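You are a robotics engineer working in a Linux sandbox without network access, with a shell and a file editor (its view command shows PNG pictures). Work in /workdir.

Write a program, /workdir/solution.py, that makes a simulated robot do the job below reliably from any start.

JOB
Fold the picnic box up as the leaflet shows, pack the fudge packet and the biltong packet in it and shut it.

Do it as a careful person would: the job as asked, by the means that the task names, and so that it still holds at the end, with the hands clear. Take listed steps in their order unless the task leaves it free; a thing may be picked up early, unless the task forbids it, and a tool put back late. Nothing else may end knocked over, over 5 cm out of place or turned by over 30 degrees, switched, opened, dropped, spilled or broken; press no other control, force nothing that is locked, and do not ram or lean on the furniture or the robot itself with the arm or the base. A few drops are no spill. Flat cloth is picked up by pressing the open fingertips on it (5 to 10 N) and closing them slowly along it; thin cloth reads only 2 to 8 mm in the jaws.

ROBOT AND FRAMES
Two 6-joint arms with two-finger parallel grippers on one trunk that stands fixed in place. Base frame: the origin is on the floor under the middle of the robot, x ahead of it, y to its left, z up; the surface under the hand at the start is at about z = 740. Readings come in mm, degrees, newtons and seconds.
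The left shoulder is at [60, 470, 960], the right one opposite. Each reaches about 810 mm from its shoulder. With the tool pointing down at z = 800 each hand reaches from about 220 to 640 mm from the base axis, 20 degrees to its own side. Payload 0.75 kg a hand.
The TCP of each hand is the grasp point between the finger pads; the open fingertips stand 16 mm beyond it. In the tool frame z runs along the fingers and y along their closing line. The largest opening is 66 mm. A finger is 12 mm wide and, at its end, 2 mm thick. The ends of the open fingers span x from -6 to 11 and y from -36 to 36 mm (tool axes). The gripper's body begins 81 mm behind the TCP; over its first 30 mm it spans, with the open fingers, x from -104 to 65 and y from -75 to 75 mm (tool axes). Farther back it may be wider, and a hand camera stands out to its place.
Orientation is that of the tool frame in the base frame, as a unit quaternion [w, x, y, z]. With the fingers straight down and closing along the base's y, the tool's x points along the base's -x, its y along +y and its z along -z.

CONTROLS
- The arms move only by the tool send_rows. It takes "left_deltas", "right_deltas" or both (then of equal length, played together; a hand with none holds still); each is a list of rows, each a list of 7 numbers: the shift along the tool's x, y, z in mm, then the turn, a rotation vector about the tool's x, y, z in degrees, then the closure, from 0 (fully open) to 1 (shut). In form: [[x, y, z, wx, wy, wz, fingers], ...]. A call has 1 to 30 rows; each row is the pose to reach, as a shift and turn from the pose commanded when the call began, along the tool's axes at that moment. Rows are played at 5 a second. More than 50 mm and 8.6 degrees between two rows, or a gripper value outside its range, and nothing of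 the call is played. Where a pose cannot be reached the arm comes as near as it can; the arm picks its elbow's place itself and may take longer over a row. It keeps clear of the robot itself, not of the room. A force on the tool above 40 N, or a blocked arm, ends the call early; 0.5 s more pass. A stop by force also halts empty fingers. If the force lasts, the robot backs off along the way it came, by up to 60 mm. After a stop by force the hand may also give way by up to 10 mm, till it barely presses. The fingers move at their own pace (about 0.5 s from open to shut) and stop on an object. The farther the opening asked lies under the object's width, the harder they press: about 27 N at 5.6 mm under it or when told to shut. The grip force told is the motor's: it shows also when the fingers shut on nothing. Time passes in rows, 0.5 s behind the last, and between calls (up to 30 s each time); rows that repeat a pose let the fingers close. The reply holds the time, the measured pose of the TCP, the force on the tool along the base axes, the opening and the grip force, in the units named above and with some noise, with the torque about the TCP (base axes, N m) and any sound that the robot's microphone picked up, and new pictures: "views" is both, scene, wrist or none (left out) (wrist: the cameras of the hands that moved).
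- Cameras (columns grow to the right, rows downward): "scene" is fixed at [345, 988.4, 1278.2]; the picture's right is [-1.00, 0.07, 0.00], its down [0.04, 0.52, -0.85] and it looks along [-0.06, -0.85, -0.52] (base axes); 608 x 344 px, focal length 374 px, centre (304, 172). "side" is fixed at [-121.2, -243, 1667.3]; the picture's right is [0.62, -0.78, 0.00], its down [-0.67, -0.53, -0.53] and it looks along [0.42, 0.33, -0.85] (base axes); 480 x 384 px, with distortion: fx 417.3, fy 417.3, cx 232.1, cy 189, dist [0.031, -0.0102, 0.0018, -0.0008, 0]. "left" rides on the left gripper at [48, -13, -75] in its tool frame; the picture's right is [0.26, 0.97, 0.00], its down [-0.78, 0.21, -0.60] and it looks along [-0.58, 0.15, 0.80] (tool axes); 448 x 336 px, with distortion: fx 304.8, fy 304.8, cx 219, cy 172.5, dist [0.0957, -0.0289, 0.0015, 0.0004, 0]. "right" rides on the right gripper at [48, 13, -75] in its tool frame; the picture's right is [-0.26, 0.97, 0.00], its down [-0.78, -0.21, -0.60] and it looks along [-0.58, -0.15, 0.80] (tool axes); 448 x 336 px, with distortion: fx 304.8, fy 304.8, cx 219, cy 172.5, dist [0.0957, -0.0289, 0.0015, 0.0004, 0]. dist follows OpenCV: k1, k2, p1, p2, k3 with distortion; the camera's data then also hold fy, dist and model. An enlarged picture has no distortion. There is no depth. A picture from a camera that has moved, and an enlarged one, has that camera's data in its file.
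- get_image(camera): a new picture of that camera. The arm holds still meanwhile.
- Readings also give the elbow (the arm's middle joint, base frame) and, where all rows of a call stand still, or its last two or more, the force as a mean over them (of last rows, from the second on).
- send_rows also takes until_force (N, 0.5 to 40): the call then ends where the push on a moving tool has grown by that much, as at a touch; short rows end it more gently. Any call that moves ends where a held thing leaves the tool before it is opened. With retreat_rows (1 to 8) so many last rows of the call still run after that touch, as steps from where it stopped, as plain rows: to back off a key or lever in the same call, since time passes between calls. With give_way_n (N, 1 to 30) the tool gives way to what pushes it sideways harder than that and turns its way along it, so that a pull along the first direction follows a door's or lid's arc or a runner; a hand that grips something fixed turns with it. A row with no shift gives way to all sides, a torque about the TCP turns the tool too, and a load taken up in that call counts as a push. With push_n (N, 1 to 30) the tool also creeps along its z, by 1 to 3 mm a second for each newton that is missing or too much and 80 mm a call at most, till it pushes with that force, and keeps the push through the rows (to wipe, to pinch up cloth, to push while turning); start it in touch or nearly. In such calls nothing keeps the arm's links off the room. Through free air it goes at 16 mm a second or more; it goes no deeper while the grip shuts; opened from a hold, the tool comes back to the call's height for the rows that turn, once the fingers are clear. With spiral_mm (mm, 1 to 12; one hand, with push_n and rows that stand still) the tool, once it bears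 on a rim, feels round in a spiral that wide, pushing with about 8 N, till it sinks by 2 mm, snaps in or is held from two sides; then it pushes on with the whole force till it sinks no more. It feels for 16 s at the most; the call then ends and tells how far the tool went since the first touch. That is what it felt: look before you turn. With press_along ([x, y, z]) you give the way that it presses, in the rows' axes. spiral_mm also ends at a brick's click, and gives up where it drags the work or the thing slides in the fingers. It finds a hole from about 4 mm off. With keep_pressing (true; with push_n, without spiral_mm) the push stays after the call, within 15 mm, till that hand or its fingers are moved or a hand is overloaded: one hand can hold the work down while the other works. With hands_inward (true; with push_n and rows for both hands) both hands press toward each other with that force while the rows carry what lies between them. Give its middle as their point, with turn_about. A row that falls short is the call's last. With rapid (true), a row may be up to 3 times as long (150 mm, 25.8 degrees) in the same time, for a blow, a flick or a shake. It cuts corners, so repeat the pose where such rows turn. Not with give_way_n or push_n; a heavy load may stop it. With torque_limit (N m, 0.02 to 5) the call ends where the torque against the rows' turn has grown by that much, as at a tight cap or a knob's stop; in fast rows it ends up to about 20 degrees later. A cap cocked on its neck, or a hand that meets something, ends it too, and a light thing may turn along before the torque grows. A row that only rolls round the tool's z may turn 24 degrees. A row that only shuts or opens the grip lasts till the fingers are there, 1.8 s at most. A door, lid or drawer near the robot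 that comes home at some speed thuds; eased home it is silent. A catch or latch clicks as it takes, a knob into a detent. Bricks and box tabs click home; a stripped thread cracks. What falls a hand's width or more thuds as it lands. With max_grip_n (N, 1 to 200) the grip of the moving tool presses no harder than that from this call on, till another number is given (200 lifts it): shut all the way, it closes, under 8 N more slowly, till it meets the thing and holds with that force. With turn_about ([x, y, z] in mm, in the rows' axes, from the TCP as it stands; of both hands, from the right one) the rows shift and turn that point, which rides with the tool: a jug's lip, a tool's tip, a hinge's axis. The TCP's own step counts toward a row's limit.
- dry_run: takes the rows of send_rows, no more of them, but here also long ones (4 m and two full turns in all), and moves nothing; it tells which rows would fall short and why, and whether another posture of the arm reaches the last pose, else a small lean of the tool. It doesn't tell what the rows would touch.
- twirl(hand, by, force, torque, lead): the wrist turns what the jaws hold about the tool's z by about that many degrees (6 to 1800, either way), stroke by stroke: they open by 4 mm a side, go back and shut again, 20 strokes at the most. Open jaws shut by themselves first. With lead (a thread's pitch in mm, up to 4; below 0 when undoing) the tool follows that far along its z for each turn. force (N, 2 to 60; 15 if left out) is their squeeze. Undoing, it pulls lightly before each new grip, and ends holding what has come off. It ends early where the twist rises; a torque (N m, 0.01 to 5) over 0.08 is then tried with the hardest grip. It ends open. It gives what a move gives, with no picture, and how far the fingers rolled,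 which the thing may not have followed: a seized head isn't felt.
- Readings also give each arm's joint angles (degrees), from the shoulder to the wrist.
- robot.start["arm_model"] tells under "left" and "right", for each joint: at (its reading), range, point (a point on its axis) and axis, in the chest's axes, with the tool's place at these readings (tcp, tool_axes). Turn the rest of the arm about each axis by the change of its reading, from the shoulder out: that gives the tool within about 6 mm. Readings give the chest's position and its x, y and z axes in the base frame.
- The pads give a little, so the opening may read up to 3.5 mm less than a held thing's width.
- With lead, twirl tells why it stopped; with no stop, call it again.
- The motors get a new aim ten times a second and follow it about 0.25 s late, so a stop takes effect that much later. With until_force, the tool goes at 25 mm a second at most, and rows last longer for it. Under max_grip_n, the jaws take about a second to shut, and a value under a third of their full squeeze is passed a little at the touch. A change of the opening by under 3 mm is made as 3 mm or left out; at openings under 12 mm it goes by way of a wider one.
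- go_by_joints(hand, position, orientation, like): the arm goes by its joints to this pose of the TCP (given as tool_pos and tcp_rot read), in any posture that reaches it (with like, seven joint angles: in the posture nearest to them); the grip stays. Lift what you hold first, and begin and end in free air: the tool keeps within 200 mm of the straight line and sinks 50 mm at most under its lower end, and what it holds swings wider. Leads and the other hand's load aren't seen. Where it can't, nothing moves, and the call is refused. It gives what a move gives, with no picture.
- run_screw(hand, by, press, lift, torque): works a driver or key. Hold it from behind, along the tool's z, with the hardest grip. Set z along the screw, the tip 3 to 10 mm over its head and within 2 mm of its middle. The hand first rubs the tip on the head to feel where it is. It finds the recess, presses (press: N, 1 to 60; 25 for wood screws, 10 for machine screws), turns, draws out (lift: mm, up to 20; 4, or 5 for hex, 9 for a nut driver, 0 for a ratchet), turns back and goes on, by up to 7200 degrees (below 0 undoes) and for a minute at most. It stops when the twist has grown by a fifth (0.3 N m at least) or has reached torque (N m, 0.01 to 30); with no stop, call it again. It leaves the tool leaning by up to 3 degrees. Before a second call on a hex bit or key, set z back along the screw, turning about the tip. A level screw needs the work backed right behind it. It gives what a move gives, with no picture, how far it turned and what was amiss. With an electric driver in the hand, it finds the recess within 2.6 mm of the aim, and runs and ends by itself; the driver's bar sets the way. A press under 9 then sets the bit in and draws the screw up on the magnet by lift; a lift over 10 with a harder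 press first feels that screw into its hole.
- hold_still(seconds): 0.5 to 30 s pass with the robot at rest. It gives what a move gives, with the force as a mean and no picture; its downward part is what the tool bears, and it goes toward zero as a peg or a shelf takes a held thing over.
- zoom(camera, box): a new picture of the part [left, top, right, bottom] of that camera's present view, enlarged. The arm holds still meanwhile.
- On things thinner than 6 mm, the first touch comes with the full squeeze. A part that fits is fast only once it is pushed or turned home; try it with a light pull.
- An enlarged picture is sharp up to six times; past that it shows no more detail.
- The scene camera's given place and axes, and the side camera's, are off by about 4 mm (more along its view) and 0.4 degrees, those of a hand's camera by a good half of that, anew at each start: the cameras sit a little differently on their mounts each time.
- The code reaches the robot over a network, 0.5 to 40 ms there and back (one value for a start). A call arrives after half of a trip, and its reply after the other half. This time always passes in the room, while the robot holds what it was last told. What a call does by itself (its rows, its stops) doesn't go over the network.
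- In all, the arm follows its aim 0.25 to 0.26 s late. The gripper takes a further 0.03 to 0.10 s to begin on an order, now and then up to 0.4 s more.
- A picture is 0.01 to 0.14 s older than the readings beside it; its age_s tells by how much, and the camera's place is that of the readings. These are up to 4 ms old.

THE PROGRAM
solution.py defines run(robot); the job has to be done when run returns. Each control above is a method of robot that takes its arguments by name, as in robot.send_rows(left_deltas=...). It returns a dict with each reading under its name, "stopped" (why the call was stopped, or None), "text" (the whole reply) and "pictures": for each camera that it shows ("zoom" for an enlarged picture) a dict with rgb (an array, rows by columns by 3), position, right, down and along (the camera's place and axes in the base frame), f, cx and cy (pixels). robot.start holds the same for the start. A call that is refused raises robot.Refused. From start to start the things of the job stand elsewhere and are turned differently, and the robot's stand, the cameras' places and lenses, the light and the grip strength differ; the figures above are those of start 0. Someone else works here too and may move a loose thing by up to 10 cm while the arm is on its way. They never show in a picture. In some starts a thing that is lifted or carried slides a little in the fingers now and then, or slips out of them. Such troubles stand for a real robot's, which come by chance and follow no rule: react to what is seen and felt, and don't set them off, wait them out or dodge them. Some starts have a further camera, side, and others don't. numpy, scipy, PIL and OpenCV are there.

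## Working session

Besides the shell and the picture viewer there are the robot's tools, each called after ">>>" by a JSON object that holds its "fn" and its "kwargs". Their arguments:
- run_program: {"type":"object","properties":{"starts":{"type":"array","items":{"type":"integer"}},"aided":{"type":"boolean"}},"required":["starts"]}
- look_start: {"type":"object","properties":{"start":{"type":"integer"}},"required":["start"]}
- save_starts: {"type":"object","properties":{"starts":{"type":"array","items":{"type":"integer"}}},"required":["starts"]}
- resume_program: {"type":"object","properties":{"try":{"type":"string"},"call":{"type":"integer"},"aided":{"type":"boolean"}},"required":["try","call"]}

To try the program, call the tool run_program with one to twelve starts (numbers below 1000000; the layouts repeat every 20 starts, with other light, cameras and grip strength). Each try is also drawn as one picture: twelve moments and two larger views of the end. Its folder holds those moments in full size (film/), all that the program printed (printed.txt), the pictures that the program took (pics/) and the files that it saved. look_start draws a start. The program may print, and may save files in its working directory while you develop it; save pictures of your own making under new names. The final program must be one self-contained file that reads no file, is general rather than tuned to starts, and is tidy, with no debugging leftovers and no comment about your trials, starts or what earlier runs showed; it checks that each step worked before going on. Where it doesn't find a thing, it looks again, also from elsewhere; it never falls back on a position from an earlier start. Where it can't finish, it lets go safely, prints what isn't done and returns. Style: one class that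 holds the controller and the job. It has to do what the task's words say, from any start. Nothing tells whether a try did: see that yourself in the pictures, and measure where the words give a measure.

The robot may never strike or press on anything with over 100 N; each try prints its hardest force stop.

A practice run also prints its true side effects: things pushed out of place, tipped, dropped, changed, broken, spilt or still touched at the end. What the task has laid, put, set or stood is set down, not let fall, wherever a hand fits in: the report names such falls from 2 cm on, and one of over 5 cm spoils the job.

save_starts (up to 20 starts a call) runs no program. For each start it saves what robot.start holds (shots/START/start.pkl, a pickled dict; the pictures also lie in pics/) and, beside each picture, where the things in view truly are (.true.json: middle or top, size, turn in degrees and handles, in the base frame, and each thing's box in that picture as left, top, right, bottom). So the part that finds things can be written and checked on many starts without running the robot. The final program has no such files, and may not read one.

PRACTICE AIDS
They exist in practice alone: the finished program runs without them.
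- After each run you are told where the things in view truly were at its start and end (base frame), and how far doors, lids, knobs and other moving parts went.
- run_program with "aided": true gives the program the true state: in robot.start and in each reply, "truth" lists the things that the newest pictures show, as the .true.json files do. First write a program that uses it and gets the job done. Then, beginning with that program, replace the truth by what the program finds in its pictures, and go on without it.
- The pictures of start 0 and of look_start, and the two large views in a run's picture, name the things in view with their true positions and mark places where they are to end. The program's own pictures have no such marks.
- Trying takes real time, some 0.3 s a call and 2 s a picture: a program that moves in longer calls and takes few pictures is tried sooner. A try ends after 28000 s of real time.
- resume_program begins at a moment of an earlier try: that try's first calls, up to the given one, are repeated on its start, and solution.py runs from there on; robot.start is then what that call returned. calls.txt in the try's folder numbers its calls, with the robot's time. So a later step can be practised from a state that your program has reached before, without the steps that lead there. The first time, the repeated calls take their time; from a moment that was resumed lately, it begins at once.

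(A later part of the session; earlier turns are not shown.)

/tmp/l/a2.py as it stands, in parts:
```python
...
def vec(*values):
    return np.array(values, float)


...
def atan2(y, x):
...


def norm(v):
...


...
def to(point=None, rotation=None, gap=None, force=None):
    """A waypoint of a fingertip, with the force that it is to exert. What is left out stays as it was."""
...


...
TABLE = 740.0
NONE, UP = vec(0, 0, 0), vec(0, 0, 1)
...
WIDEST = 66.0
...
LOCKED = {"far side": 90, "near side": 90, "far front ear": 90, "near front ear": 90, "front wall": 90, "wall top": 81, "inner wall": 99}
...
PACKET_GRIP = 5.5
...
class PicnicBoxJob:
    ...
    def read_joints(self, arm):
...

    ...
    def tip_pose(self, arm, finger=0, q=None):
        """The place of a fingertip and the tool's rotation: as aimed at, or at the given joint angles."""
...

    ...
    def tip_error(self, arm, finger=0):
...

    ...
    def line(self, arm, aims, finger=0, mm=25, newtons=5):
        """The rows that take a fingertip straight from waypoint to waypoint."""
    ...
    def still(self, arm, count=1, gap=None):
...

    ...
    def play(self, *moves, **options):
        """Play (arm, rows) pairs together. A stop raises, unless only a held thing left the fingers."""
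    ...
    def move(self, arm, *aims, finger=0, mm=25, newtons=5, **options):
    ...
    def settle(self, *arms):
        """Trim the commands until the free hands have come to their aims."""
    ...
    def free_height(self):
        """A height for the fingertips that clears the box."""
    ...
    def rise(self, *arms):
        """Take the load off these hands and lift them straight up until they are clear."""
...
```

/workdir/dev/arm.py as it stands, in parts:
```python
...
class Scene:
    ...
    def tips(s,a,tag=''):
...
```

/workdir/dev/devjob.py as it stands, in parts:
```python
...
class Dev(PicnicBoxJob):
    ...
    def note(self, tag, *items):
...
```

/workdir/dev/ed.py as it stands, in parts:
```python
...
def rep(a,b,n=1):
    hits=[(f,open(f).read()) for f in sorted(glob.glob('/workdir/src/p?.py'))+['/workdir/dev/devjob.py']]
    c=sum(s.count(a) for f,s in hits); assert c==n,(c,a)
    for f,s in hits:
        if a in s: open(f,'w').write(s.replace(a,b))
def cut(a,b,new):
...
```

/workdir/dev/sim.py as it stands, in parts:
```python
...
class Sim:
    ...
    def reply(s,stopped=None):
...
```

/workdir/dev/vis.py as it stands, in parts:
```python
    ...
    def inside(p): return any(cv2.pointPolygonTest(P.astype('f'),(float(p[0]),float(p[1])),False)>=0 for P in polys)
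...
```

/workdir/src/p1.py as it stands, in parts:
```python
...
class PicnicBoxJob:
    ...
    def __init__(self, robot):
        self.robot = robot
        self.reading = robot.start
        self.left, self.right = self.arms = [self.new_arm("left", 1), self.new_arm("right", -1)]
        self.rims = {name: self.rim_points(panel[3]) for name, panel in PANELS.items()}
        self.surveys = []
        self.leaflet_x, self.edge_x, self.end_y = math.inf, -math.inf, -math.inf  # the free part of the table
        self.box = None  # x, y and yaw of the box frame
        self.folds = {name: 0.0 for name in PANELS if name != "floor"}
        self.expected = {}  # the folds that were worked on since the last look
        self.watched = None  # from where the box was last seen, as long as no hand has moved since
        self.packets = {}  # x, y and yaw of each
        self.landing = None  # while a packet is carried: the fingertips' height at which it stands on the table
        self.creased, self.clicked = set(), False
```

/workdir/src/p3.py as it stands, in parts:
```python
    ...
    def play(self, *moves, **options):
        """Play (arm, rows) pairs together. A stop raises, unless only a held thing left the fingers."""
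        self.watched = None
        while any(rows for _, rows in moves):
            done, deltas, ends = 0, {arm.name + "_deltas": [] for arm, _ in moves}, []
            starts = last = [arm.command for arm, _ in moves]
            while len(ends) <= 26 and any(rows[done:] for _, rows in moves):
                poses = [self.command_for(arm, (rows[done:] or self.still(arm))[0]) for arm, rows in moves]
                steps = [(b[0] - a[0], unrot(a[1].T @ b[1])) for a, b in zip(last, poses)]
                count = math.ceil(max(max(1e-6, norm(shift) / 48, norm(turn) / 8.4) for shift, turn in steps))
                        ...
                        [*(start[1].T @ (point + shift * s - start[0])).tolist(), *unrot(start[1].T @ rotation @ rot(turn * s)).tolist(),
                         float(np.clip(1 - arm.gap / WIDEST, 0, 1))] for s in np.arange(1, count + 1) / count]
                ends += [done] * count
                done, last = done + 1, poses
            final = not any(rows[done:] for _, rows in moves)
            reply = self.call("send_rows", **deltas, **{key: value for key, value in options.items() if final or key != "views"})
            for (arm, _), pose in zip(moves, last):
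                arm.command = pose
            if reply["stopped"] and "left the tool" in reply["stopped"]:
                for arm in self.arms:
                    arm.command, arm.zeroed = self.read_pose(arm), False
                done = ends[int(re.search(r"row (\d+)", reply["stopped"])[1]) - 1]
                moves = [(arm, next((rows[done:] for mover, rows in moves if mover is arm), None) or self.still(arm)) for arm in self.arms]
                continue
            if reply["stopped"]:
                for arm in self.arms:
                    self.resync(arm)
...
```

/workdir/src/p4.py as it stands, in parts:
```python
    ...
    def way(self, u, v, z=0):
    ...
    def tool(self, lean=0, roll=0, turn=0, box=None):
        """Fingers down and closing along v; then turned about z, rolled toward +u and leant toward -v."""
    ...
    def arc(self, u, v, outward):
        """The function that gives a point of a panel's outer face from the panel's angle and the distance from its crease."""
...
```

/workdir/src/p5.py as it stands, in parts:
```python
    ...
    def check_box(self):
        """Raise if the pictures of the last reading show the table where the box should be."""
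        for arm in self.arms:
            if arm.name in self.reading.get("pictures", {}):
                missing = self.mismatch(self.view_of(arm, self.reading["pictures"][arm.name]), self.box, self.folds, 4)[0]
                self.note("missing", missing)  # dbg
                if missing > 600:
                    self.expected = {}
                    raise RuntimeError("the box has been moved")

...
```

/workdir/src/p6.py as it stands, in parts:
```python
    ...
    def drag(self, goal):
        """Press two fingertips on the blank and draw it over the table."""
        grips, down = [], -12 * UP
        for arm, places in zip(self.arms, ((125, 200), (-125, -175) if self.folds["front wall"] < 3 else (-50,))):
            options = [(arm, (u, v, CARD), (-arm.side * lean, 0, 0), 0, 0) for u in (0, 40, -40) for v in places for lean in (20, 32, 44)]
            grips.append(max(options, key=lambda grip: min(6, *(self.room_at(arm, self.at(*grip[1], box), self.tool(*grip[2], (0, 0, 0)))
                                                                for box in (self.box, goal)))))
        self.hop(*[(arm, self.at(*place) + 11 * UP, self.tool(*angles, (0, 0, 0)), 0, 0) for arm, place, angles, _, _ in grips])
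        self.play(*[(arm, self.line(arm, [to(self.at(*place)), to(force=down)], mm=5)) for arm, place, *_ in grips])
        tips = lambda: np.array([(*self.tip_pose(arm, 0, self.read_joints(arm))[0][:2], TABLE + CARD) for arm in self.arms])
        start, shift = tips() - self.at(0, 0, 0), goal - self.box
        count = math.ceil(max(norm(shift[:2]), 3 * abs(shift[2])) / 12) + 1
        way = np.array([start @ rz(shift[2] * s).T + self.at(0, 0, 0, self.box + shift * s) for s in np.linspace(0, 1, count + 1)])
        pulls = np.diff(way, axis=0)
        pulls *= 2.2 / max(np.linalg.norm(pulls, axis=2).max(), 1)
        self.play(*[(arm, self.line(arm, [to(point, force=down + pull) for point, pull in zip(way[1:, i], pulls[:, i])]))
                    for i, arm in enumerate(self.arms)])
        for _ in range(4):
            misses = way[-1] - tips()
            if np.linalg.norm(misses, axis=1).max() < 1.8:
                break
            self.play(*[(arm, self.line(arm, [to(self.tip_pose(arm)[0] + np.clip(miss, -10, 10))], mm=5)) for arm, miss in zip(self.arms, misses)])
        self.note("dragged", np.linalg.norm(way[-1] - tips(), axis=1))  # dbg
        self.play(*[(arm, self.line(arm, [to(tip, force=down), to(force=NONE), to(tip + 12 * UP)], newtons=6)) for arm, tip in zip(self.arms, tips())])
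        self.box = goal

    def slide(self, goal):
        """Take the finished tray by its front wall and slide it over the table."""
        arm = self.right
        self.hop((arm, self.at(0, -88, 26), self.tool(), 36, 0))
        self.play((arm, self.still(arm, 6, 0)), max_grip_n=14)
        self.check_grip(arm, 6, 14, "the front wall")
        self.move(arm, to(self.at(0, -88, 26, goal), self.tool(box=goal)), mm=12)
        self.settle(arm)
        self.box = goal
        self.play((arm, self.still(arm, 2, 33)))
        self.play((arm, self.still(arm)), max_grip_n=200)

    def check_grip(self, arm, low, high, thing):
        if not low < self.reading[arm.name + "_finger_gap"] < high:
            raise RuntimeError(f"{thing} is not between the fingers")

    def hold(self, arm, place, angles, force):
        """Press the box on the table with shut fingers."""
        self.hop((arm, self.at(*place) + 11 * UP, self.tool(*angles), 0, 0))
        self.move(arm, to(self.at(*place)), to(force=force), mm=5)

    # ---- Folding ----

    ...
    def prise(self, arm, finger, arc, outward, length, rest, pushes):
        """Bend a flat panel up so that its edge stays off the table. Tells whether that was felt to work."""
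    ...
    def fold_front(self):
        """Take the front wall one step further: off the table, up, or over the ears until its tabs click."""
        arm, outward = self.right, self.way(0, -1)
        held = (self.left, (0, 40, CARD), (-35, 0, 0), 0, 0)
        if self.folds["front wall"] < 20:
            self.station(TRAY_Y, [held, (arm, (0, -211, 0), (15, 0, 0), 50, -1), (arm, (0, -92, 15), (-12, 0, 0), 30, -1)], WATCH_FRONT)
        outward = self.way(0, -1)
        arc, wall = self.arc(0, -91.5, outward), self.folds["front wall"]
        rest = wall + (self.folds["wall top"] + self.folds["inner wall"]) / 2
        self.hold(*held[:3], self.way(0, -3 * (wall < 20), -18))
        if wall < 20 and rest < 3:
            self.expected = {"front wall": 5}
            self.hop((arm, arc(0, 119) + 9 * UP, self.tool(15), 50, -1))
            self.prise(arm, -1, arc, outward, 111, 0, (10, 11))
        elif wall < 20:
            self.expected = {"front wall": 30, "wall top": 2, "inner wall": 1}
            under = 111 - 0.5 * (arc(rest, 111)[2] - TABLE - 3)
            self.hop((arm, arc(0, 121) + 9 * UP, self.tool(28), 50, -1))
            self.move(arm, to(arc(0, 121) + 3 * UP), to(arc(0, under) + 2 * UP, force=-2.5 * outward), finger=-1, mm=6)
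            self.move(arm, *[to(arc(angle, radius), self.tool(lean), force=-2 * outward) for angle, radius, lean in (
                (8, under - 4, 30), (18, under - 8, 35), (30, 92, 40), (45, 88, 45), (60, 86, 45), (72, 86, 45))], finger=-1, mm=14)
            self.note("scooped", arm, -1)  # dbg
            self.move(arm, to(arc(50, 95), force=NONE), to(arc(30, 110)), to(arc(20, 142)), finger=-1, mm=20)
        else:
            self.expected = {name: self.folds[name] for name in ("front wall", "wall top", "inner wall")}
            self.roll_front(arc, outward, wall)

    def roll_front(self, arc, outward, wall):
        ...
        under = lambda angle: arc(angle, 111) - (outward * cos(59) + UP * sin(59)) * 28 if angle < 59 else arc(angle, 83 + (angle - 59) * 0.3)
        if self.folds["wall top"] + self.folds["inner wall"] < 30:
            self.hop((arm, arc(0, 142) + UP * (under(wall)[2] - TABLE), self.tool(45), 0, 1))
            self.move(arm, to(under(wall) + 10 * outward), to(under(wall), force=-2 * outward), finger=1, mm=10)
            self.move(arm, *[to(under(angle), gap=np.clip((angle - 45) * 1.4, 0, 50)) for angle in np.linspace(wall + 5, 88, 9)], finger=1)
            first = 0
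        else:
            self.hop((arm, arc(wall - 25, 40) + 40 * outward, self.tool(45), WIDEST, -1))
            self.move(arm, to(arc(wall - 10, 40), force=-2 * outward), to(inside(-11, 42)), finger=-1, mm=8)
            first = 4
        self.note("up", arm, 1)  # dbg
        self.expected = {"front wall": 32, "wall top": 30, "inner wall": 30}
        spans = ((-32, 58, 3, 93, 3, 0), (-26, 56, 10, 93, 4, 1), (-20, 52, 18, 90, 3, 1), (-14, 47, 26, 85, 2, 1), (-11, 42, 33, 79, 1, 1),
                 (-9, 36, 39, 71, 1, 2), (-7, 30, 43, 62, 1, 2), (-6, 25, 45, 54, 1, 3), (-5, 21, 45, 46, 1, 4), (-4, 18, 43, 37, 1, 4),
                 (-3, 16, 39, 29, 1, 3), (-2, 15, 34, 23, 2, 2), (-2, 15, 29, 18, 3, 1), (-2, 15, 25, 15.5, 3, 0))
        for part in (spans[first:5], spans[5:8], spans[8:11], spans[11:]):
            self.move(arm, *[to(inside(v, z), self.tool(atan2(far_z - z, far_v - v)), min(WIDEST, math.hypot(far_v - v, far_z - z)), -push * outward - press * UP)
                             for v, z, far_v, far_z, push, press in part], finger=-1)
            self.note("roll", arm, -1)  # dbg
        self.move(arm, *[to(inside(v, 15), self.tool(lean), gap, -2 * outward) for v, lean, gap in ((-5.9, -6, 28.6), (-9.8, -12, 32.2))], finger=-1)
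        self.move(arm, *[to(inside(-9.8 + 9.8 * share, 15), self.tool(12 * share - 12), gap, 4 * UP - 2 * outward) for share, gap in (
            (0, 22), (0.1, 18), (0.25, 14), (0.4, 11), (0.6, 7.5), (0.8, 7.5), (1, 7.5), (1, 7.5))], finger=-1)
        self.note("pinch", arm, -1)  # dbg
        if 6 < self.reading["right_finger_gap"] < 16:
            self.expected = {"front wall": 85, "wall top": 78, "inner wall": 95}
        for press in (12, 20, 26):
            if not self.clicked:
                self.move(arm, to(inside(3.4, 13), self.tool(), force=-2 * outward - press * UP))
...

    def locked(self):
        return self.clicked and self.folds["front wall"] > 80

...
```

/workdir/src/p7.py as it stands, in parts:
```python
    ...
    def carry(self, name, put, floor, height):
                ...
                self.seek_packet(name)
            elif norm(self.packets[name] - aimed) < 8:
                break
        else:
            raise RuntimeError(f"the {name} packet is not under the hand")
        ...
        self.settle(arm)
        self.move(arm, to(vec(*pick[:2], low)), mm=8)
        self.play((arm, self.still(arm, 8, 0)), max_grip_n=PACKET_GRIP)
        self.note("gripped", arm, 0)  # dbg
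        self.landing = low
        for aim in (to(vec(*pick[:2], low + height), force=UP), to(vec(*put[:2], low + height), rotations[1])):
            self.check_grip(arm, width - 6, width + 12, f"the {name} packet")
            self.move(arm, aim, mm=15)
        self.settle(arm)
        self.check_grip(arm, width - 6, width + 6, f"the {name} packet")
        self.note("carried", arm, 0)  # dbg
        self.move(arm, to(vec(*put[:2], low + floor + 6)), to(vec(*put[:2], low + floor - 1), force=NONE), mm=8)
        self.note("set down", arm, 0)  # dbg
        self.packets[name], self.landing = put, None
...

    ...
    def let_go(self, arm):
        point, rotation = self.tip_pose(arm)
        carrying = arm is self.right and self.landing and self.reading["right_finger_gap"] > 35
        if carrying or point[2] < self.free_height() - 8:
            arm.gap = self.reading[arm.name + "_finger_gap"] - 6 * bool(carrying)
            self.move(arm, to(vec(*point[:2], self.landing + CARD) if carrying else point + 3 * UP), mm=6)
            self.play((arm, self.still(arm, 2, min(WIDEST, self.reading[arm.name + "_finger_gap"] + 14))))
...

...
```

```bash
cd /workdir; cat > /tmp/e.py <<'E'
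import sys; sys.path.insert(0,'/workdir/dev')
from ed import *
# slips
rep('''        """Play (arm, rows) pairs together. A stop raises, unless only a held thing left the fingers."""''',
    '''        """Play (arm, rows) pairs together. A stop raises, unless it is only that the fingers lost touch with the card."""''')
rep('''and "left the tool" in reply["stopped"]:''','''and "left the tool" in reply["stopped"] and not self.landing:''')
rep('''        if not low < self.reading[arm.name + "_finger_gap"] < high:
            raise''','''        if not low < self.reading[arm.name + "_finger_gap"] < high or self.reading[arm.name + "_grasp_force"] < 1.5:
            raise''')
cut('''        self.move(arm, to(vec(*pick[:2], low)), mm=8)''','''        self.note("set down"''','''        self.move(arm, to(vec(*pick[:2], low)), mm=8, until_force=12)
        self.play((arm, self.still(arm, 8, 0)), max_grip_n=PACKET_GRIP)
        self.note("gripped", arm, 0)  # dbg
        self.landing, check = low, partial(self.check_grip, arm, width - 6, width + 10, f"the {name} packet")
        for aim in (to(vec(*pick[:2], low + height), force=UP), to(vec(*put[:2], low + height), rotations[1]), to(vec(*put[:2], low + floor + 24))):
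            check()
            self.move(arm, aim, mm=18)
            check()
            self.settle(arm) if aim[1] is not None else None
        self.note("carried", arm, 0)  # dbg
        self.move(arm, to(vec(*put[:2], low + floor + 6)), to(vec(*put[:2], low + floor - 1), force=NONE), mm=8, until_force=14)
''')
cut('''        self.landing, check = low, partial''','''        self.note("carried"''','''        self.landing = low
        for step in (partial(self.move, arm, to(vec(*pick[:2], low + height), force=UP), mm=15),
                     partial(self.move, arm, to(vec(*put[:2], low + height), rotations[1]), mm=20), partial(self.settle, arm),
                     partial(self.move, arm, to(vec(*put[:2], low + floor + 24)), mm=10)):
            self.check_grip(arm, width - 6, width + 10, f"the {name} packet")
            step()
        self.check_grip(arm, width - 6, width + 10, f"the {name} packet")
''')
cut('''        carrying = arm is self.right and self.landing and''','''            self.move(arm, to(vec(*point[:2], self.landing''','''        gap, picked = self.reading[arm.name + "_finger_gap"], arm is self.right and self.landing
        carrying = picked and gap > 35 and self.reading["right_grasp_force"] > 1.5
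        if picked or point[2] < self.free_height() - 8:
            arm.gap = gap - 6 * bool(carrying)
''')
# drag
cut('''        pulls = np.diff(way, axis=0)''','''        self.note("dragged"''','''        pulls = (way[1] - way[0]) * 2.2 / max(np.linalg.norm(way[1] - way[0], axis=1).max(), 1)
        for step, aims in enumerate([*way[1:], *way[[-1] * 4]], 1):
            self.play(*[(arm, self.line(arm, [to(aim, force=down + pull)], mm=8)) for arm, aim, pull in zip(self.arms, aims, pulls)])
            misses, between = aims - tips(), aims - aims.mean(0)
            misses -= between * (misses * between).sum() / (between * between).sum()
            self.note("drag", misses[:, :2].ravel(), pulls[:, :2].ravel(), *[vec(*self.reading[arm.name + "_force"]) for arm in self.arms])  # dbg
            if step >= count and np.linalg.norm(misses, axis=1).max() < 1.8:
                break
            pulls += np.clip(0.25 * misses, -2.5, 2.5)
''')
rep('''3 * abs(shift[2])) / 12) + 1''','''3 * abs(shift[2])) / 15) + 1''')
# false alarms
rep('''                if missing > 600:
                    self.expected = {}
''','''                if missing > 600 and norm(self.box[:2] - self.alarm) > 6:
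                    self.expected, self.alarm = {}, self.box[:2]
''')
rep('''        self.packets = {}  # x''','''        self.alarm = vec(0, 0)  # the last place from which the box seemed to have been moved
        self.packets = {}  # x''')
# front wall
rep('''self.prise(arm, -1, arc, outward, 111, 0, (10, 11))''','''self.prise(arm, -1, arc, outward, 111, 0, (10, 11, 9, 11))''')
rep('''            under = 111 - 0.5 * (arc(rest, 111)[2] - TABLE - 3)
''','''            edge = arc(rest, 111)[2] - TABLE
            under, low = 112.5 - 0.5 * edge, UP * np.clip(0.3 * edge, 2, 6)
''')
rep('''to(arc(0, 121) + 3 * UP), to(arc(0, under) + 2 * UP, force=-2.5 * outward)''','''to(arc(0, 121) + low + UP), to(arc(0, under) + low, force=-2.5 * outward)''')
cut('''            self.move(arm, to(arc(wall - 10, 40), force=-2 * outward), to(inside(-11, 42))''','''        self.note("up", arm, 1)''','''            self.move(arm, to(arc(wall - 10, 40), force=-2 * outward), to(inside(-2, 42)), finger=-1, mm=8)
            first = 4
''')
rep('''self.move(arm, *[to(inside(v, z), self.tool(atan2(far_z - z, far_v - v)), min(WIDEST, math.hypot(far_v - v, far_z - z)), -push * outward - press * UP)
                             for v, z, far_v, far_z, push, press in part], finger=-1)''',
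'''part = [(-2 if first else v, *others) for v, *others in part]
            self.move(arm, *[to(inside(v, z), self.tool(atan2(far_z - z, far_v - v)), min(WIDEST, math.hypot(far_v - v, far_z - z)), -push * outward - press * UP)
                             for v, z, far_v, far_z, push, press in part], finger=-1)''')
cut('''        self.move(arm, *[to(inside(v, 15), self.tool(lean), gap, -2 * outward) for v, lean, gap in ((-5.9''','''    def locked(self)''','''        for _ in range(4):
            if not self.clicked:
                self.seat_tabs(inside, outward)
        if self.clicked:
            self.folds, self.expected = self.folds | LOCKED, {}
        self.move(arm, to(force=-2 * outward))
        self.play((arm, self.still(arm, 2, 26 if self.clicked else 44)))
        self.rise(arm)

    def seat_tabs(self, inside, outward):
        """Pinch the inner wall low down against the front wall, letting it rise over the floor, and press its tabs into their slots."""
        arm, z = self.right, 15
        self.move(arm, *[to(inside(v, z), self.tool(lean), gap, -2 * outward) for v, lean, gap in ((-5.9, -6, 28.6), (-9.8, -12, 32.2))], finger=-1)
        for _ in range(2):
            high = self.tip_pose(arm, 1, self.read_joints(arm))[0][2] - inside(0, 12)[2]
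            self.note("seat", arm, 1, high)  # dbg
            if high > 1.5:
                z -= min(high, 6)
                self.move(arm, to(inside(-9.8, z)), finger=-1)
        self.move(arm, *[to(inside(-9.8 + 9.8 * share, z + (15 - z) * share), self.tool(12 * share - 12), gap, lift * UP - 2 * outward) for share, gap, lift in (
            (0, 22, 2), (0.1, 18, 3), (0.25, 14, 4), (0.4, 11, 4), (0.6, 7.5, 4), (0.8, 7.5, 4), (1, 7.5, 4), (1, 7.5, 4))], finger=-1)
        self.note("pinch", arm, -1)  # dbg
        if self.reading["right_finger_gap"] < 13:
            self.expected = {"front wall": 85, "wall top": 78, "inner wall": 95}
            for press in (12, 20):
                if not self.clicked:
                    self.move(arm, to(inside(3.4, 13), self.tool(), force=-2 * outward - press * UP))
                    self.note("pressed", arm, 0, press, self.clicked)  # dbg
        self.move(arm, to(force=-2 * outward), to(gap=24), newtons=8)

''')
E
python3 /tmp/e.py; cat dev/l2; sed -n 1,200p dev/devjob.py | grep -n "def \|RESUME" | head -60
```

```text
#!/usr/bin/env python3
# l2 TAG 'Sim2 args' [NAME=VALUE...] [resume TAG INDEX] : whole job on the replica
import os; os.environ['OMP_NUM_THREADS']=os.environ['OPENBLAS_NUM_THREADS']='1'
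import sys,time,pickle; sys.path.insert(0,'/workdir/dev')
from sim2 import *
from importlib.machinery import SourceFileLoader
cv2.setNumThreads(1); os.makedirs('/tmp/l',exist_ok=True)
tag=sys.argv[1]; a=sys.argv[3:]; G={'OUT':f'/tmp/l/{tag}.txt','LOG':f'/tmp/l/{tag}.pkl','__name__':'job'}
src=SourceFileLoader('b','/workdir/dev/build').load_module().source(True); open(f'/tmp/l/{tag}.py','w').write(src); exec(compile(src,f'/tmp/l/{tag}.py','exec'),G)
if 'resume' in a:
    i=a.index('resume'); e=next(e for e in pickle.load(open(f'/tmp/l/{a[i+1]}.pkl','rb')) if e['kind']=='state' and e['index']==int(a[i+2])); G['RESUME']=e['state']; rb=pickle.load(open(f'/tmp/l/{a[i+1]}.{a[i+2]}.sim','rb')); rb.film=[]; rb.hits={}; rb.near={}; del a[i:i+3]
else: rb=eval(f'Sim2({sys.argv[2]})')
G['rb']=rb
for x in a: exec(x,G)
note=G['Dev'].note
def note2(self,t,*items):
    if t=='step': pickle.dump(rb,open(f'/tmp/l/{tag}.{self.done}.sim','wb'))
    note(self,t,*items)
G['Dev'].note=note2
t0=time.time(); J=G['run'](rb)
J.say(f'{time.time()-t0:.0f}s real, {rb.d.time:.0f}s sim, peak {rb.peak:.0f}',{'|'.join(k):float(v) for k,v in rb.hits.items() if any(w in k[0]+k[1] for w in ('rail','mount','cam','wrist','fore','upper','shelf','leaflet')) or ('finger' in k[0] and 'finger' in k[1] and k[0][0]!=k[1][0]) or ('packet' in k[0]+k[1] and 'table' not in k)}); J.say('near',getattr(rb,'near',0)); rb.save(6,f'/tmp/l/{tag}.png')
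5:RESUME = None
8:def true_name(n):
12:def fmt(x):
17:def angles(f): return " ".join(f"{SHORT[n]}:{a:.0f}" for n, a in f.items() if abs(a) > 1.5)
19:    def __init__(self, robot):
22:        if RESUME:
23:            self.__dict__.update(pickle.loads(zlib.decompress(base64.b64decode(RESUME)))); self.left, self.right = self.arms; self.left.trim = self.right.trim = np.zeros(6)
26:    def absorb(self, r):
33:    def say(self, *a): print(*a, file=self.out, flush=True)
34:    def call(self, control, **arguments):
41:    def tight(self, arm, ahead):
44:    def gauged(self, p):
46:    def true_box(self, gauged=True):
52:    def true_folds(self): return {n: self.truth[true_name(n)]["now"] if true_name(n) in self.truth else 0. for n in self.folds}
53:    def shot(self, tag):
56:    def shot2(self, tag):
65:    def note(self, tag, *items):
84:    def steps(self): return super().steps()[self.done:]
85:    def survey(self):
86:        if not RESUME: super().survey(); self.say("table", self.leaflet_x, self.edge_x, self.end_y)
87:    def rezero(self, arm):
88:        if not (RESUME and self.step_name and not any(e["kind"] == "state" for e in self.log)): super().rezero(arm)
89:    def view_of(self, arm, picture):
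95:    def calibrate(self, views):
101:    def read_box(self, views):
111:    def look(self, watch):
116:def run(robot):
118:    if not RESUME and "scene" in robot.start["pictures"]:
```

```bash
cd /workdir; cat > /tmp/e.py <<'E'
import sys; sys.path.insert(0,'/workdir/dev')
from ed import *
rep('''            high = self.tip_pose(arm, 1, self.read_joints(arm))[0][2] - inside(0, 12)[2]
''','''            high = self.tip_error(arm, 1)[2] + z - 15
''')
rep('''            if high > 1.5:
                z -= min(high, 6)''','''            if high > 2.5:
                z -= min(high - 1, 6)''')
rep('''        self.move(arm, to(force=-2 * outward))
        self.play((arm, self.still(arm, 2, 26 if self.clicked else 44)))
''','''        self.play((arm, self.still(arm, 2, 26 if self.clicked else 44)))
''')
E
python3 /tmp/e.py; sed -n 65,125p dev/devjob.py | cut -c1-260; (dev/l2 a 1 OVERRIDE=False >/tmp/a.err 2>&1 & dev/l2 b 18 OVERRIDE=False > /tmp/b.err 2>&1; wait); cat /tmp/a.err /tmp/b.err; dev/br a b
```

```text
    def note(self, tag, *items):
        if tag in SHOTS: self.shot(tag)
        s = []
        if items and isinstance(items[0], SimpleNamespace):
            arm = items[0]; r = self.reading; g = r[arm.name + "_finger_gap"]; box = self.true_box() if self.truth else self.box
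            p, R = self.true_pose(arm, self.read_joints(arm)); inv = lambda x: (x - self.at(0, 0, 0, box)) @ rz(box[2])
            s = [arm.name[0].upper(), "+", fmt(inv(p + R @ self.tip(1, g))), "-", fmt(inv(p + R @ self.tip(-1, g))), "err", fmt(self.tip_error(arm, items[1]) @ rz(box[2])), "F", fmt(vec(*r[arm.name + "_force"]) @ rz(box[2])), f"gap {g} gf {r[arm.name + '_grasp
            items = items[2:]
        if tag == "packet" and items[0] + " packet" in self.truth:
            t = self.truth[items[0] + " packet"]; e = items[1] - self.gauged(vec(*t["centre"][:2], t["yaw"])); e[2] = (e[2] + 90) % 180 - 90; s = ["ERR", fmt(e), "z", t["centre"][2], "tilt", t["tilt"]]
        extra = ["|", angles(self.true_folds()), fmt(self.true_box() - self.box)] if self.truth and self.box is not None and tag not in ("fit", "missing", "packet", "calibrate", "engaged") else []
        self.say(f"[{self.n}] t={self.reading['time']:.0f}" + (f" real={time.time() - self.t0:.0f}" if tag == "step" else ""), tag.upper() if tag in ("step", "trouble", "gave up") else tag, *map(fmt, items), *s, *extra)
        if tag == "step":
            self.step_name = items[0]
            state = {k: v for k, v in self.__dict__.items() if k not in ("out", "log", "robot", "t0", "left", "right", "views", "surveys", "reading")}
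            state.update(views=[], watched=None, reading={k: v for k, v in self.reading.items() if k != "pictures"},
                         surveys=[SimpleNamespace(box=S.box, sights=[SimpleNamespace(**{**vars(x), "view": SimpleNamespace(arm=x.view.arm, q=x.view.q)}) for x in S.sights]) for S in self.surveys])
            self.log.append(dict(kind="state", n=self.n, step=items[0], index=self.done, state=base64.b64encode(zlib.compress(pickle.dumps(state))).decode())); self.done += 1
            if STOP_AT is not None and self.done > STOP_AT: raise KeyboardInterrupt
    def steps(self): return super().steps()[self.done:]
    def survey(self):
        if not RESUME: super().survey(); self.say("table", self.leaflet_x, self.edge_x, self.end_y)
    def rezero(self, arm):
        if not (RESUME and self.step_name and not any(e["kind"] == "state" for e in self.log)): super().rezero(arm)
    def view_of(self, arm, picture):
        view = super().view_of(arm, picture); view.index = len(self.log)
        self.log.append(dict(kind="view", n=self.n, step=self.step_name, arm=arm.name, q=view.q, fix=arm.fix.copy(), mount=arm.mount, green=arm.green, gap=self.reading[arm.name + "_finger_gap"],
                             lens={k: v for k, v in picture.items() if k != "rgb"}, png=cv2.imencode(".png", picture["rgb"])[1], truth=dict(self.truth), fresh=set(self.fresh), gauge=self.gauge.copy(),
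                             box=self.box, folds=dict(self.folds), packets=dict(self.packets), table=(self.leaflet_x, self.edge_x, self.end_y), caller=traceback.extract_stack()[-2].name))
        return view
    def calibrate(self, views):
        ok = super().calibrate(views); self.log.append(dict(kind="calibrate", n=self.n, views=[v.index for v in views], ok=ok))
        if ok and self.truth:
            self.gauge = vec(0, 0, 0); self.gauge[2] = self.box[2] - self.true_box()[2]; self.gauge[:2] = (self.box - self.true_box())[:2]
        self.say("calibrated", ok, "gauge", fmt(self.gauge), "L", fmt(self.left.fix), "R", fmt(self.right.fix))
        return ok
    def read_box(self, views):
        entry = dict(kind="look", new=True, n=self.n, step=self.step_name, views=[v.index for v in views], box=self.box, folds=dict(self.folds), expected=dict(self.expected), clicked=self.clicked, creased=set(self.creased)); self.log.append(entry)
        ok = super().read_box(views); entry.update(ok=ok, got=(self.box, dict(self.folds)))
        if self.truth:
            box, folds = self.true_box(), self.true_folds(); entry.update(true=(box, folds), fresh=set(self.fresh)); e = self.box - box; d = {n: self.folds[n] - folds[n] for n in folds}
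            bad = ok and (norm(e[:2]) > 5 or abs(e[2]) > 2 or max(abs(x) - 8 * ("ear" in n) for n, x in d.items()) > 12)
            self.say(f"[{self.n}] look", "BAD" if bad else "ok" if ok else "FAILED", fmt(self.box), "err", fmt(e), angles({n: x for n, x in d.items() if abs(x) > 2.5}) if ok else "", "| true", angles(folds))
            if bad and OVERRIDE: self.box, self.folds = (box if norm(e[:2]) > 5 or abs(e[2]) > 2 else self.box), {n: folds[n] if abs(d[n]) > 12 else self.folds[n] for n in folds}
        else: self.say(f"[{self.n}] look", ok, fmt(self.box), angles(self.folds))
        return ok
    def look(self, watch):
        try: super().look(watch)
        except RuntimeError as e:
            if not (OVERRIDE and self.truth and "made out" in str(e)): raise
            self.say("OVERRIDE"); self.box, self.folds, self.expected, self.watched = self.true_box(), self.true_folds(), {}, watch
def run(robot):
    job = Dev(robot)
    if not RESUME and "scene" in robot.start["pictures"]:
        cam = robot.start["pictures"]["scene"]; job.scene = {k: v for k, v in cam.items() if k != "rgb"} | {"shape": cam["rgb"].shape}
    try: job.run()
    except KeyboardInterrupt: pass
    except Exception: traceback.print_exc(file=job.out)
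    finally:
        try:
            job.say("END", f"t={job.reading['time']:.0f} real={time.time() - job.t0:.0f}")
a: ctwa@8 
   Traceback (most recent call last): 
     File "/tmp/l/a.py", line 1653, in run 
     File "/tmp/l/a.py", line 1520, in run 
     File "/tmp/l/a.py", line 1476, in achieve 
     File "/tmp/l/a.py", line 1421, in park 
     File "/tmp/l/a.py", line 1365, in carry 
     File "/tmp/l/a.py", line 369, in move 
     File "/tmp/l/a.py", line 346, in play 
     File "/tmp/l/a.py", line 1569, in call 
     File "/tmp/l/a.py", line 263, in call 
     File "/workdir/dev/sim2.py", line 43, in send_rows 
   TypeError: Sim.send_rows() got an unexpected keyword argument 'until_force'
   END t=35 real=9 
   END  [3.8 -345.1 11.0] [-123.2 -391.2 11.0] 
   9s real, 35s sim, peak 24 {} 
   near {}
b: ctwa@8 
   Traceback (most recent call last): 
     File "/tmp/l/b.py", line 1653, in run 
     File "/tmp/l/b.py", line 1520, in run 
     File "/tmp/l/b.py", line 1476, in achieve 
     File "/tmp/l/b.py", line 1421, in park 
     File "/tmp/l/b.py", line 1365, in carry 
     File "/tmp/l/b.py", line 369, in move 
     File "/tmp/l/b.py", line 346, in play 
     File "/tmp/l/b.py", line 1569, in call 
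     File "/tmp/l/b.py", line 263, in call 
     File "/workdir/dev/sim2.py", line 43, in send_rows 
   TypeError: Sim.send_rows() got an unexpected keyword argument 'until_force'
   END t=38 real=9 
   END  [82.3 -282.7 11.0] [-48.3 -233.8 11.0] 
   9s real, 38s sim, peak 24 {} 
   near {}
```

```bash
cd /workdir; sed -n 38,48p dev/sim2.py | cut -c1-220; sed -i '43s/^\( *\)/\1k.pop("until_force",None); /' dev/sim2.py; sed -n 43p dev/sim2.py | cut -c1-200
```

```text
        p,R=fk(h,s.qread(h)); C=R@MOUNT[h][1]
        return dict(rgb=img.clip(0,255).astype(np.uint8),position=p+R@MOUNT[h][0],right=C[:,0],down=C[:,1],along=C[:,2],f=304.8,fy=304.8,cx=219.,cy=172.5,dist=DIST)
    def pics(s,r,hands): r['pictures']={h:s.picture(h) for h in hands}; return r
    def get_image(s,camera): return s.pics(s.reply(),[camera])
    def send_rows(s,views=None,**k):
        r=super().send_rows(**k)
        return s.pics(r,[h for h in H if k.get(h+'_deltas')]) if views else r
    def go_by_joints(s,hand,position,orientation,like):
        s.cmd[hand]=(A(*position),sim._G['q2R'](orientation)); i=H.index(hand); s.d.ctrl[7*i:7*i+6]=np.radians(ik(hand,*s.cmd[hand])+s.err[hand][:6]); s.advance(.8); return s.reply()
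    def shot(s,tag): s.snap(f'{s.calls} {tag}',az=110,el=25,width=520,size=(320,240))
    def shove(s,name,dx,dy,turn=0):
        k.pop("until_force",None); r=super().send_rows(**k)
```

```bash
cd /workdir; (dev/l2 a 1 OVERRIDE=False >/tmp/a.err 2>&1 & dev/l2 b 18 OVERRIDE=False > /tmp/b.err 2>&1; wait); cat /tmp/a.err /tmp/b.err; dev/br a b; grep -h " drag" /tmp/l/a.txt | sed 's/|.*//' | head -14; grep -h "seat\|pinch \|pressed" /tmp/l/a.txt /tmp/l/b.txt | sed -E 's/fs:.*nfe:[0-9]+//' | cut -c1-200
```

```text
Stopped: it does not stay as it should. Not done: fold the near wing, lift the lid off the table, pack the biltong packet, pack the fudge packet, shut the lid.
Stopped: it does not stay as it should. Not done: fold the near wing, lift the lid off the table, pack the biltong packet, pack the fudge packet, shut the lid.
a: ctwa@8 btbir@47 s rtfs@70 ''ftns@94 s ''ftfs@132 s ftffe@164 s ftfbe@191 ftnfe@204 s ftnbe@234 s s ctwa@261 rtfwote@263 s ....ftbwatf@347 'ctwa@376 ftfw@378 s ''ftnw@429 s ''s s s s 
   ![576] GAVE UP it does not stay as it should
    
   END t=1011 real=180 
   END fs:89 ns:89 fbe:79 nbe:87 ffe:90 nfe:90 fw:89 wt:90 iw:90 bw:12 l:2 fwg:94 nwg:87 fl:67 [151.1 -103.1 11.0] [48.4 -168.4 11.0] 
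   181s real, 1011s sim, peak 49 {'biltong packet|right finger1': 5.7, 'biltong packet|right finger-1': 6.0, 'fudge packet|right finger1': 6.1, 'fudge packet|right finger-1': 5.6, 'left lid wing|shelf': 1.5, 'leaflet1|lid': 29.4, 'right back ear|right mount': 3.4 
   near {'right rail|right front ear': (11, 159), 'right mount|right back ear': (0, 466), 'left rail|right cam': (10, 462), 'left cam|right rail': (10, 463), 'left cam|right cam': (2, 573), 'right mount|right side': (0, 575)}
b: ctwa@8 btbir@48 s rtfs@72 ''ftns@96 s ''ftfs@137 s ftffe@169 s ftfbe@199 ftnfe@213 s ftnbe@241 ctwa@257 rtfwote@259 s .'ftbwatf@336 'ctwa@365 ftfw@367 s ''ftnw@420 s ''s s s s 
   ![569] GAVE UP it does not stay as it should
    
   END t=986 real=176 
   END fs:89 ns:89 fbe:78 nbe:87 ffe:90 nfe:90 fw:89 wt:90 iw:90 bw:13 l:2 fwg:94 nwg:86 fl:67 [222.4 -111.8 11.0] [78.2 -124.6 11.0] 
   176s real, 986s sim, peak 38 {'biltong packet|right finger1': 6.3, 'biltong packet|right finger-1': 5.7, 'fudge packet|right finger1': 5.6, 'fudge packet|right finger-1': 5.6, 'left lid wing|shelf': 1.5, 'right back ear|right mount': 6.0, 'right mount|right si 
   near {'right rail|right front ear': (11, 164), 'right mount|right back ear': (0, 568), 'left rail|right cam': (10, 455), 'left cam|right rail': (10, 454), 'left cam|right cam': (2, 482), 'right mount|right side': (0, 568)}
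[56] t=97 drag [-0.0 -1.1 1.2 -0.9] [1.2 -1.8 -0.0 -2.0] [-11.8 9.3 27.9] [7.2 15.7 5.1] 
[57] t=98 drag [-0.7 -0.9 1.0 -0.7] [1.2 -2.1 0.3 -2.3] [-11.4 9.7 26.2] [6.9 15.5 5.4] 
[58] t=99 drag [-1.1 -0.6 0.2 -0.5] [1.0 -2.3 0.5 -2.4] [-10.9 9.7 25.1] [6.2 14.1 5.5] 
[59] t=100 drag [-0.8 -0.5 -0.5 -0.5] [0.8 -2.5 0.5 -2.6] [-11.1 10.3 24.6] [6.7 14.7 5.6] 
[60] t=101 drag [-0.5 -0.1 -0.9 -0.2] [0.6 -2.6 0.4 -2.7] [-10.8 10.5 23.9] [6.5 13.7 5.8] 
[61] t=102 drag [-0.4 -0.0 -0.8 -0.0] [0.4 -2.6 0.2 -2.7] [-10.4 10.6 22.8] [6.4 13.0 6.0] 
[61] t=102 dragged [1.0 1.2] 
[101] t=176 drag [6.6 0.3 4.5 -0.0] [2.2 -0.1 1.8 -0.2] [-16.2 8.4 30.0] [-12.6 -13.8 20.0] 
[102] t=177 drag [1.1 0.5 0.7 0.4] [3.8 -0.0 3.0 -0.2] [-14.3 5.3 24.4] [-13.1 -12.9 18.8] 
[103] t=177 drag [0.0 -0.0 0.2 0.0] [4.1 0.1 3.1 -0.1] [-14.8 5.2 24.0] [-12.6 -11.6 18.1] 
[104] t=178 drag [-0.5 -0.2 0.1 -0.1] [4.1 0.1 3.2 -0.1] [-14.9 5.1 23.5] [-13.5 -12.2 17.9] 
[105] t=179 drag [-0.6 -0.4 0.2 -0.2] [4.0 0.1 3.2 -0.1] [-14.9 5.1 23.0] [-13.3 -11.5 17.8] 
[106] t=180 drag [-0.6 -0.4 0.2 -0.3] [3.9 -0.0 3.3 -0.1] [-14.9 5.1 22.6] [-14.3 -12.3 17.7] 
[106] t=180 dragged [0.9 1.2] 
[338] t=582 seat 5.2 R + [5.9 -66.6 14.9] - [5.7 -98.6 20.9] err [6.1 5.2 5.2] F [-10.0 -19.3 5.2] gap 32.6 gf 1.8 |  fw:90 wt:95 iw:63 [0.0 2.2 0.2]
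[339] t=583 seat 3.0 R + [5.4 -66.6 12.7] - [5.3 -98.6 18.7] err [5.6 5.4 7.2] F [-9.4 -17.8 7.7] gap 32.6 gf 2.1 |  fw:90 wt:95 iw:64 [-0.1 2.3 0.2]
[341] t=586 pinch R + [4.9 -83.1 16.2] - [4.9 -92.3 16.1] err [2.3 1.7 -0.3] F [10.0 13.2 -11.2] gap 9.2 gf 8.3 |  fw:89 wt:90 iw:91 [-1.7 1.6 -0.6]
[327] t=553 seat 4.5 R + [5.9 -67.6 14.1] - [5.7 -99.6 20.2] err [5.9 4.4 4.5] F [-8.6 -18.3 6.2] gap 32.6 gf 2.1 |  fw:90 wt:95 iw:63 [-0.4 2.4 0.2]
[328] t=554 seat 3.2 R + [5.8 -67.1 12.8] - [5.7 -99.4 19.0] err [5.7 4.7 6.6] F [-7.6 -16.5 8.2] gap 32.9 gf 3.3 |  fw:91 wt:95 iw:63 [-0.5 2.4 0.1]
[330] t=557 pinch R + [5.9 -84.0 16.8] - [5.9 -93.2 16.7] err [2.8 1.1 0.3] F [8.6 11.6 -11.0] gap 9.2 gf 8.4 |  fw:89 wt:90 iw:91 [-2.1 1.9 -0.7]
```

```bash
cd /workdir; grep -n "def let_go" -A13 src/p7.py; dev/build dev OVERRIDE=False; python3 -m py_compile solution.py; cp -r src keep/src_057
```

```text
142:    def let_go(self, arm):
143-        point, rotation = self.tip_pose(arm)
144-        gap, picked = self.reading[arm.name + "_finger_gap"], arm is self.right and self.landing
145-        carrying = picked and gap > 35 and self.reading["right_grasp_force"] > 1.5
146-        if picked or point[2] < self.free_height() - 8:
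147-            arm.gap = gap - 6 * bool(carrying)
148-            self.move(arm, to(vec(*point[:2], self.landing + CARD) if carrying else point + 3 * UP), mm=6)
149-            self.play((arm, self.still(arm, 2, min(WIDEST, self.reading[arm.name + "_finger_gap"] + 14))))
150-            self.move(arm, to(self.tip_pose(arm)[0] - 30 * rotation[:, 2]), mm=10, max_grip_n=200)
151-
152-    def achieve(self, look, done, attempt, tries=4):
153-        """Look, and make attempts at a step for as long as it is not seen to be done."""
154-        trouble = "it does not stay as it should"
155-        for remaining in range(tries, -1, -1):
1665 lines
```

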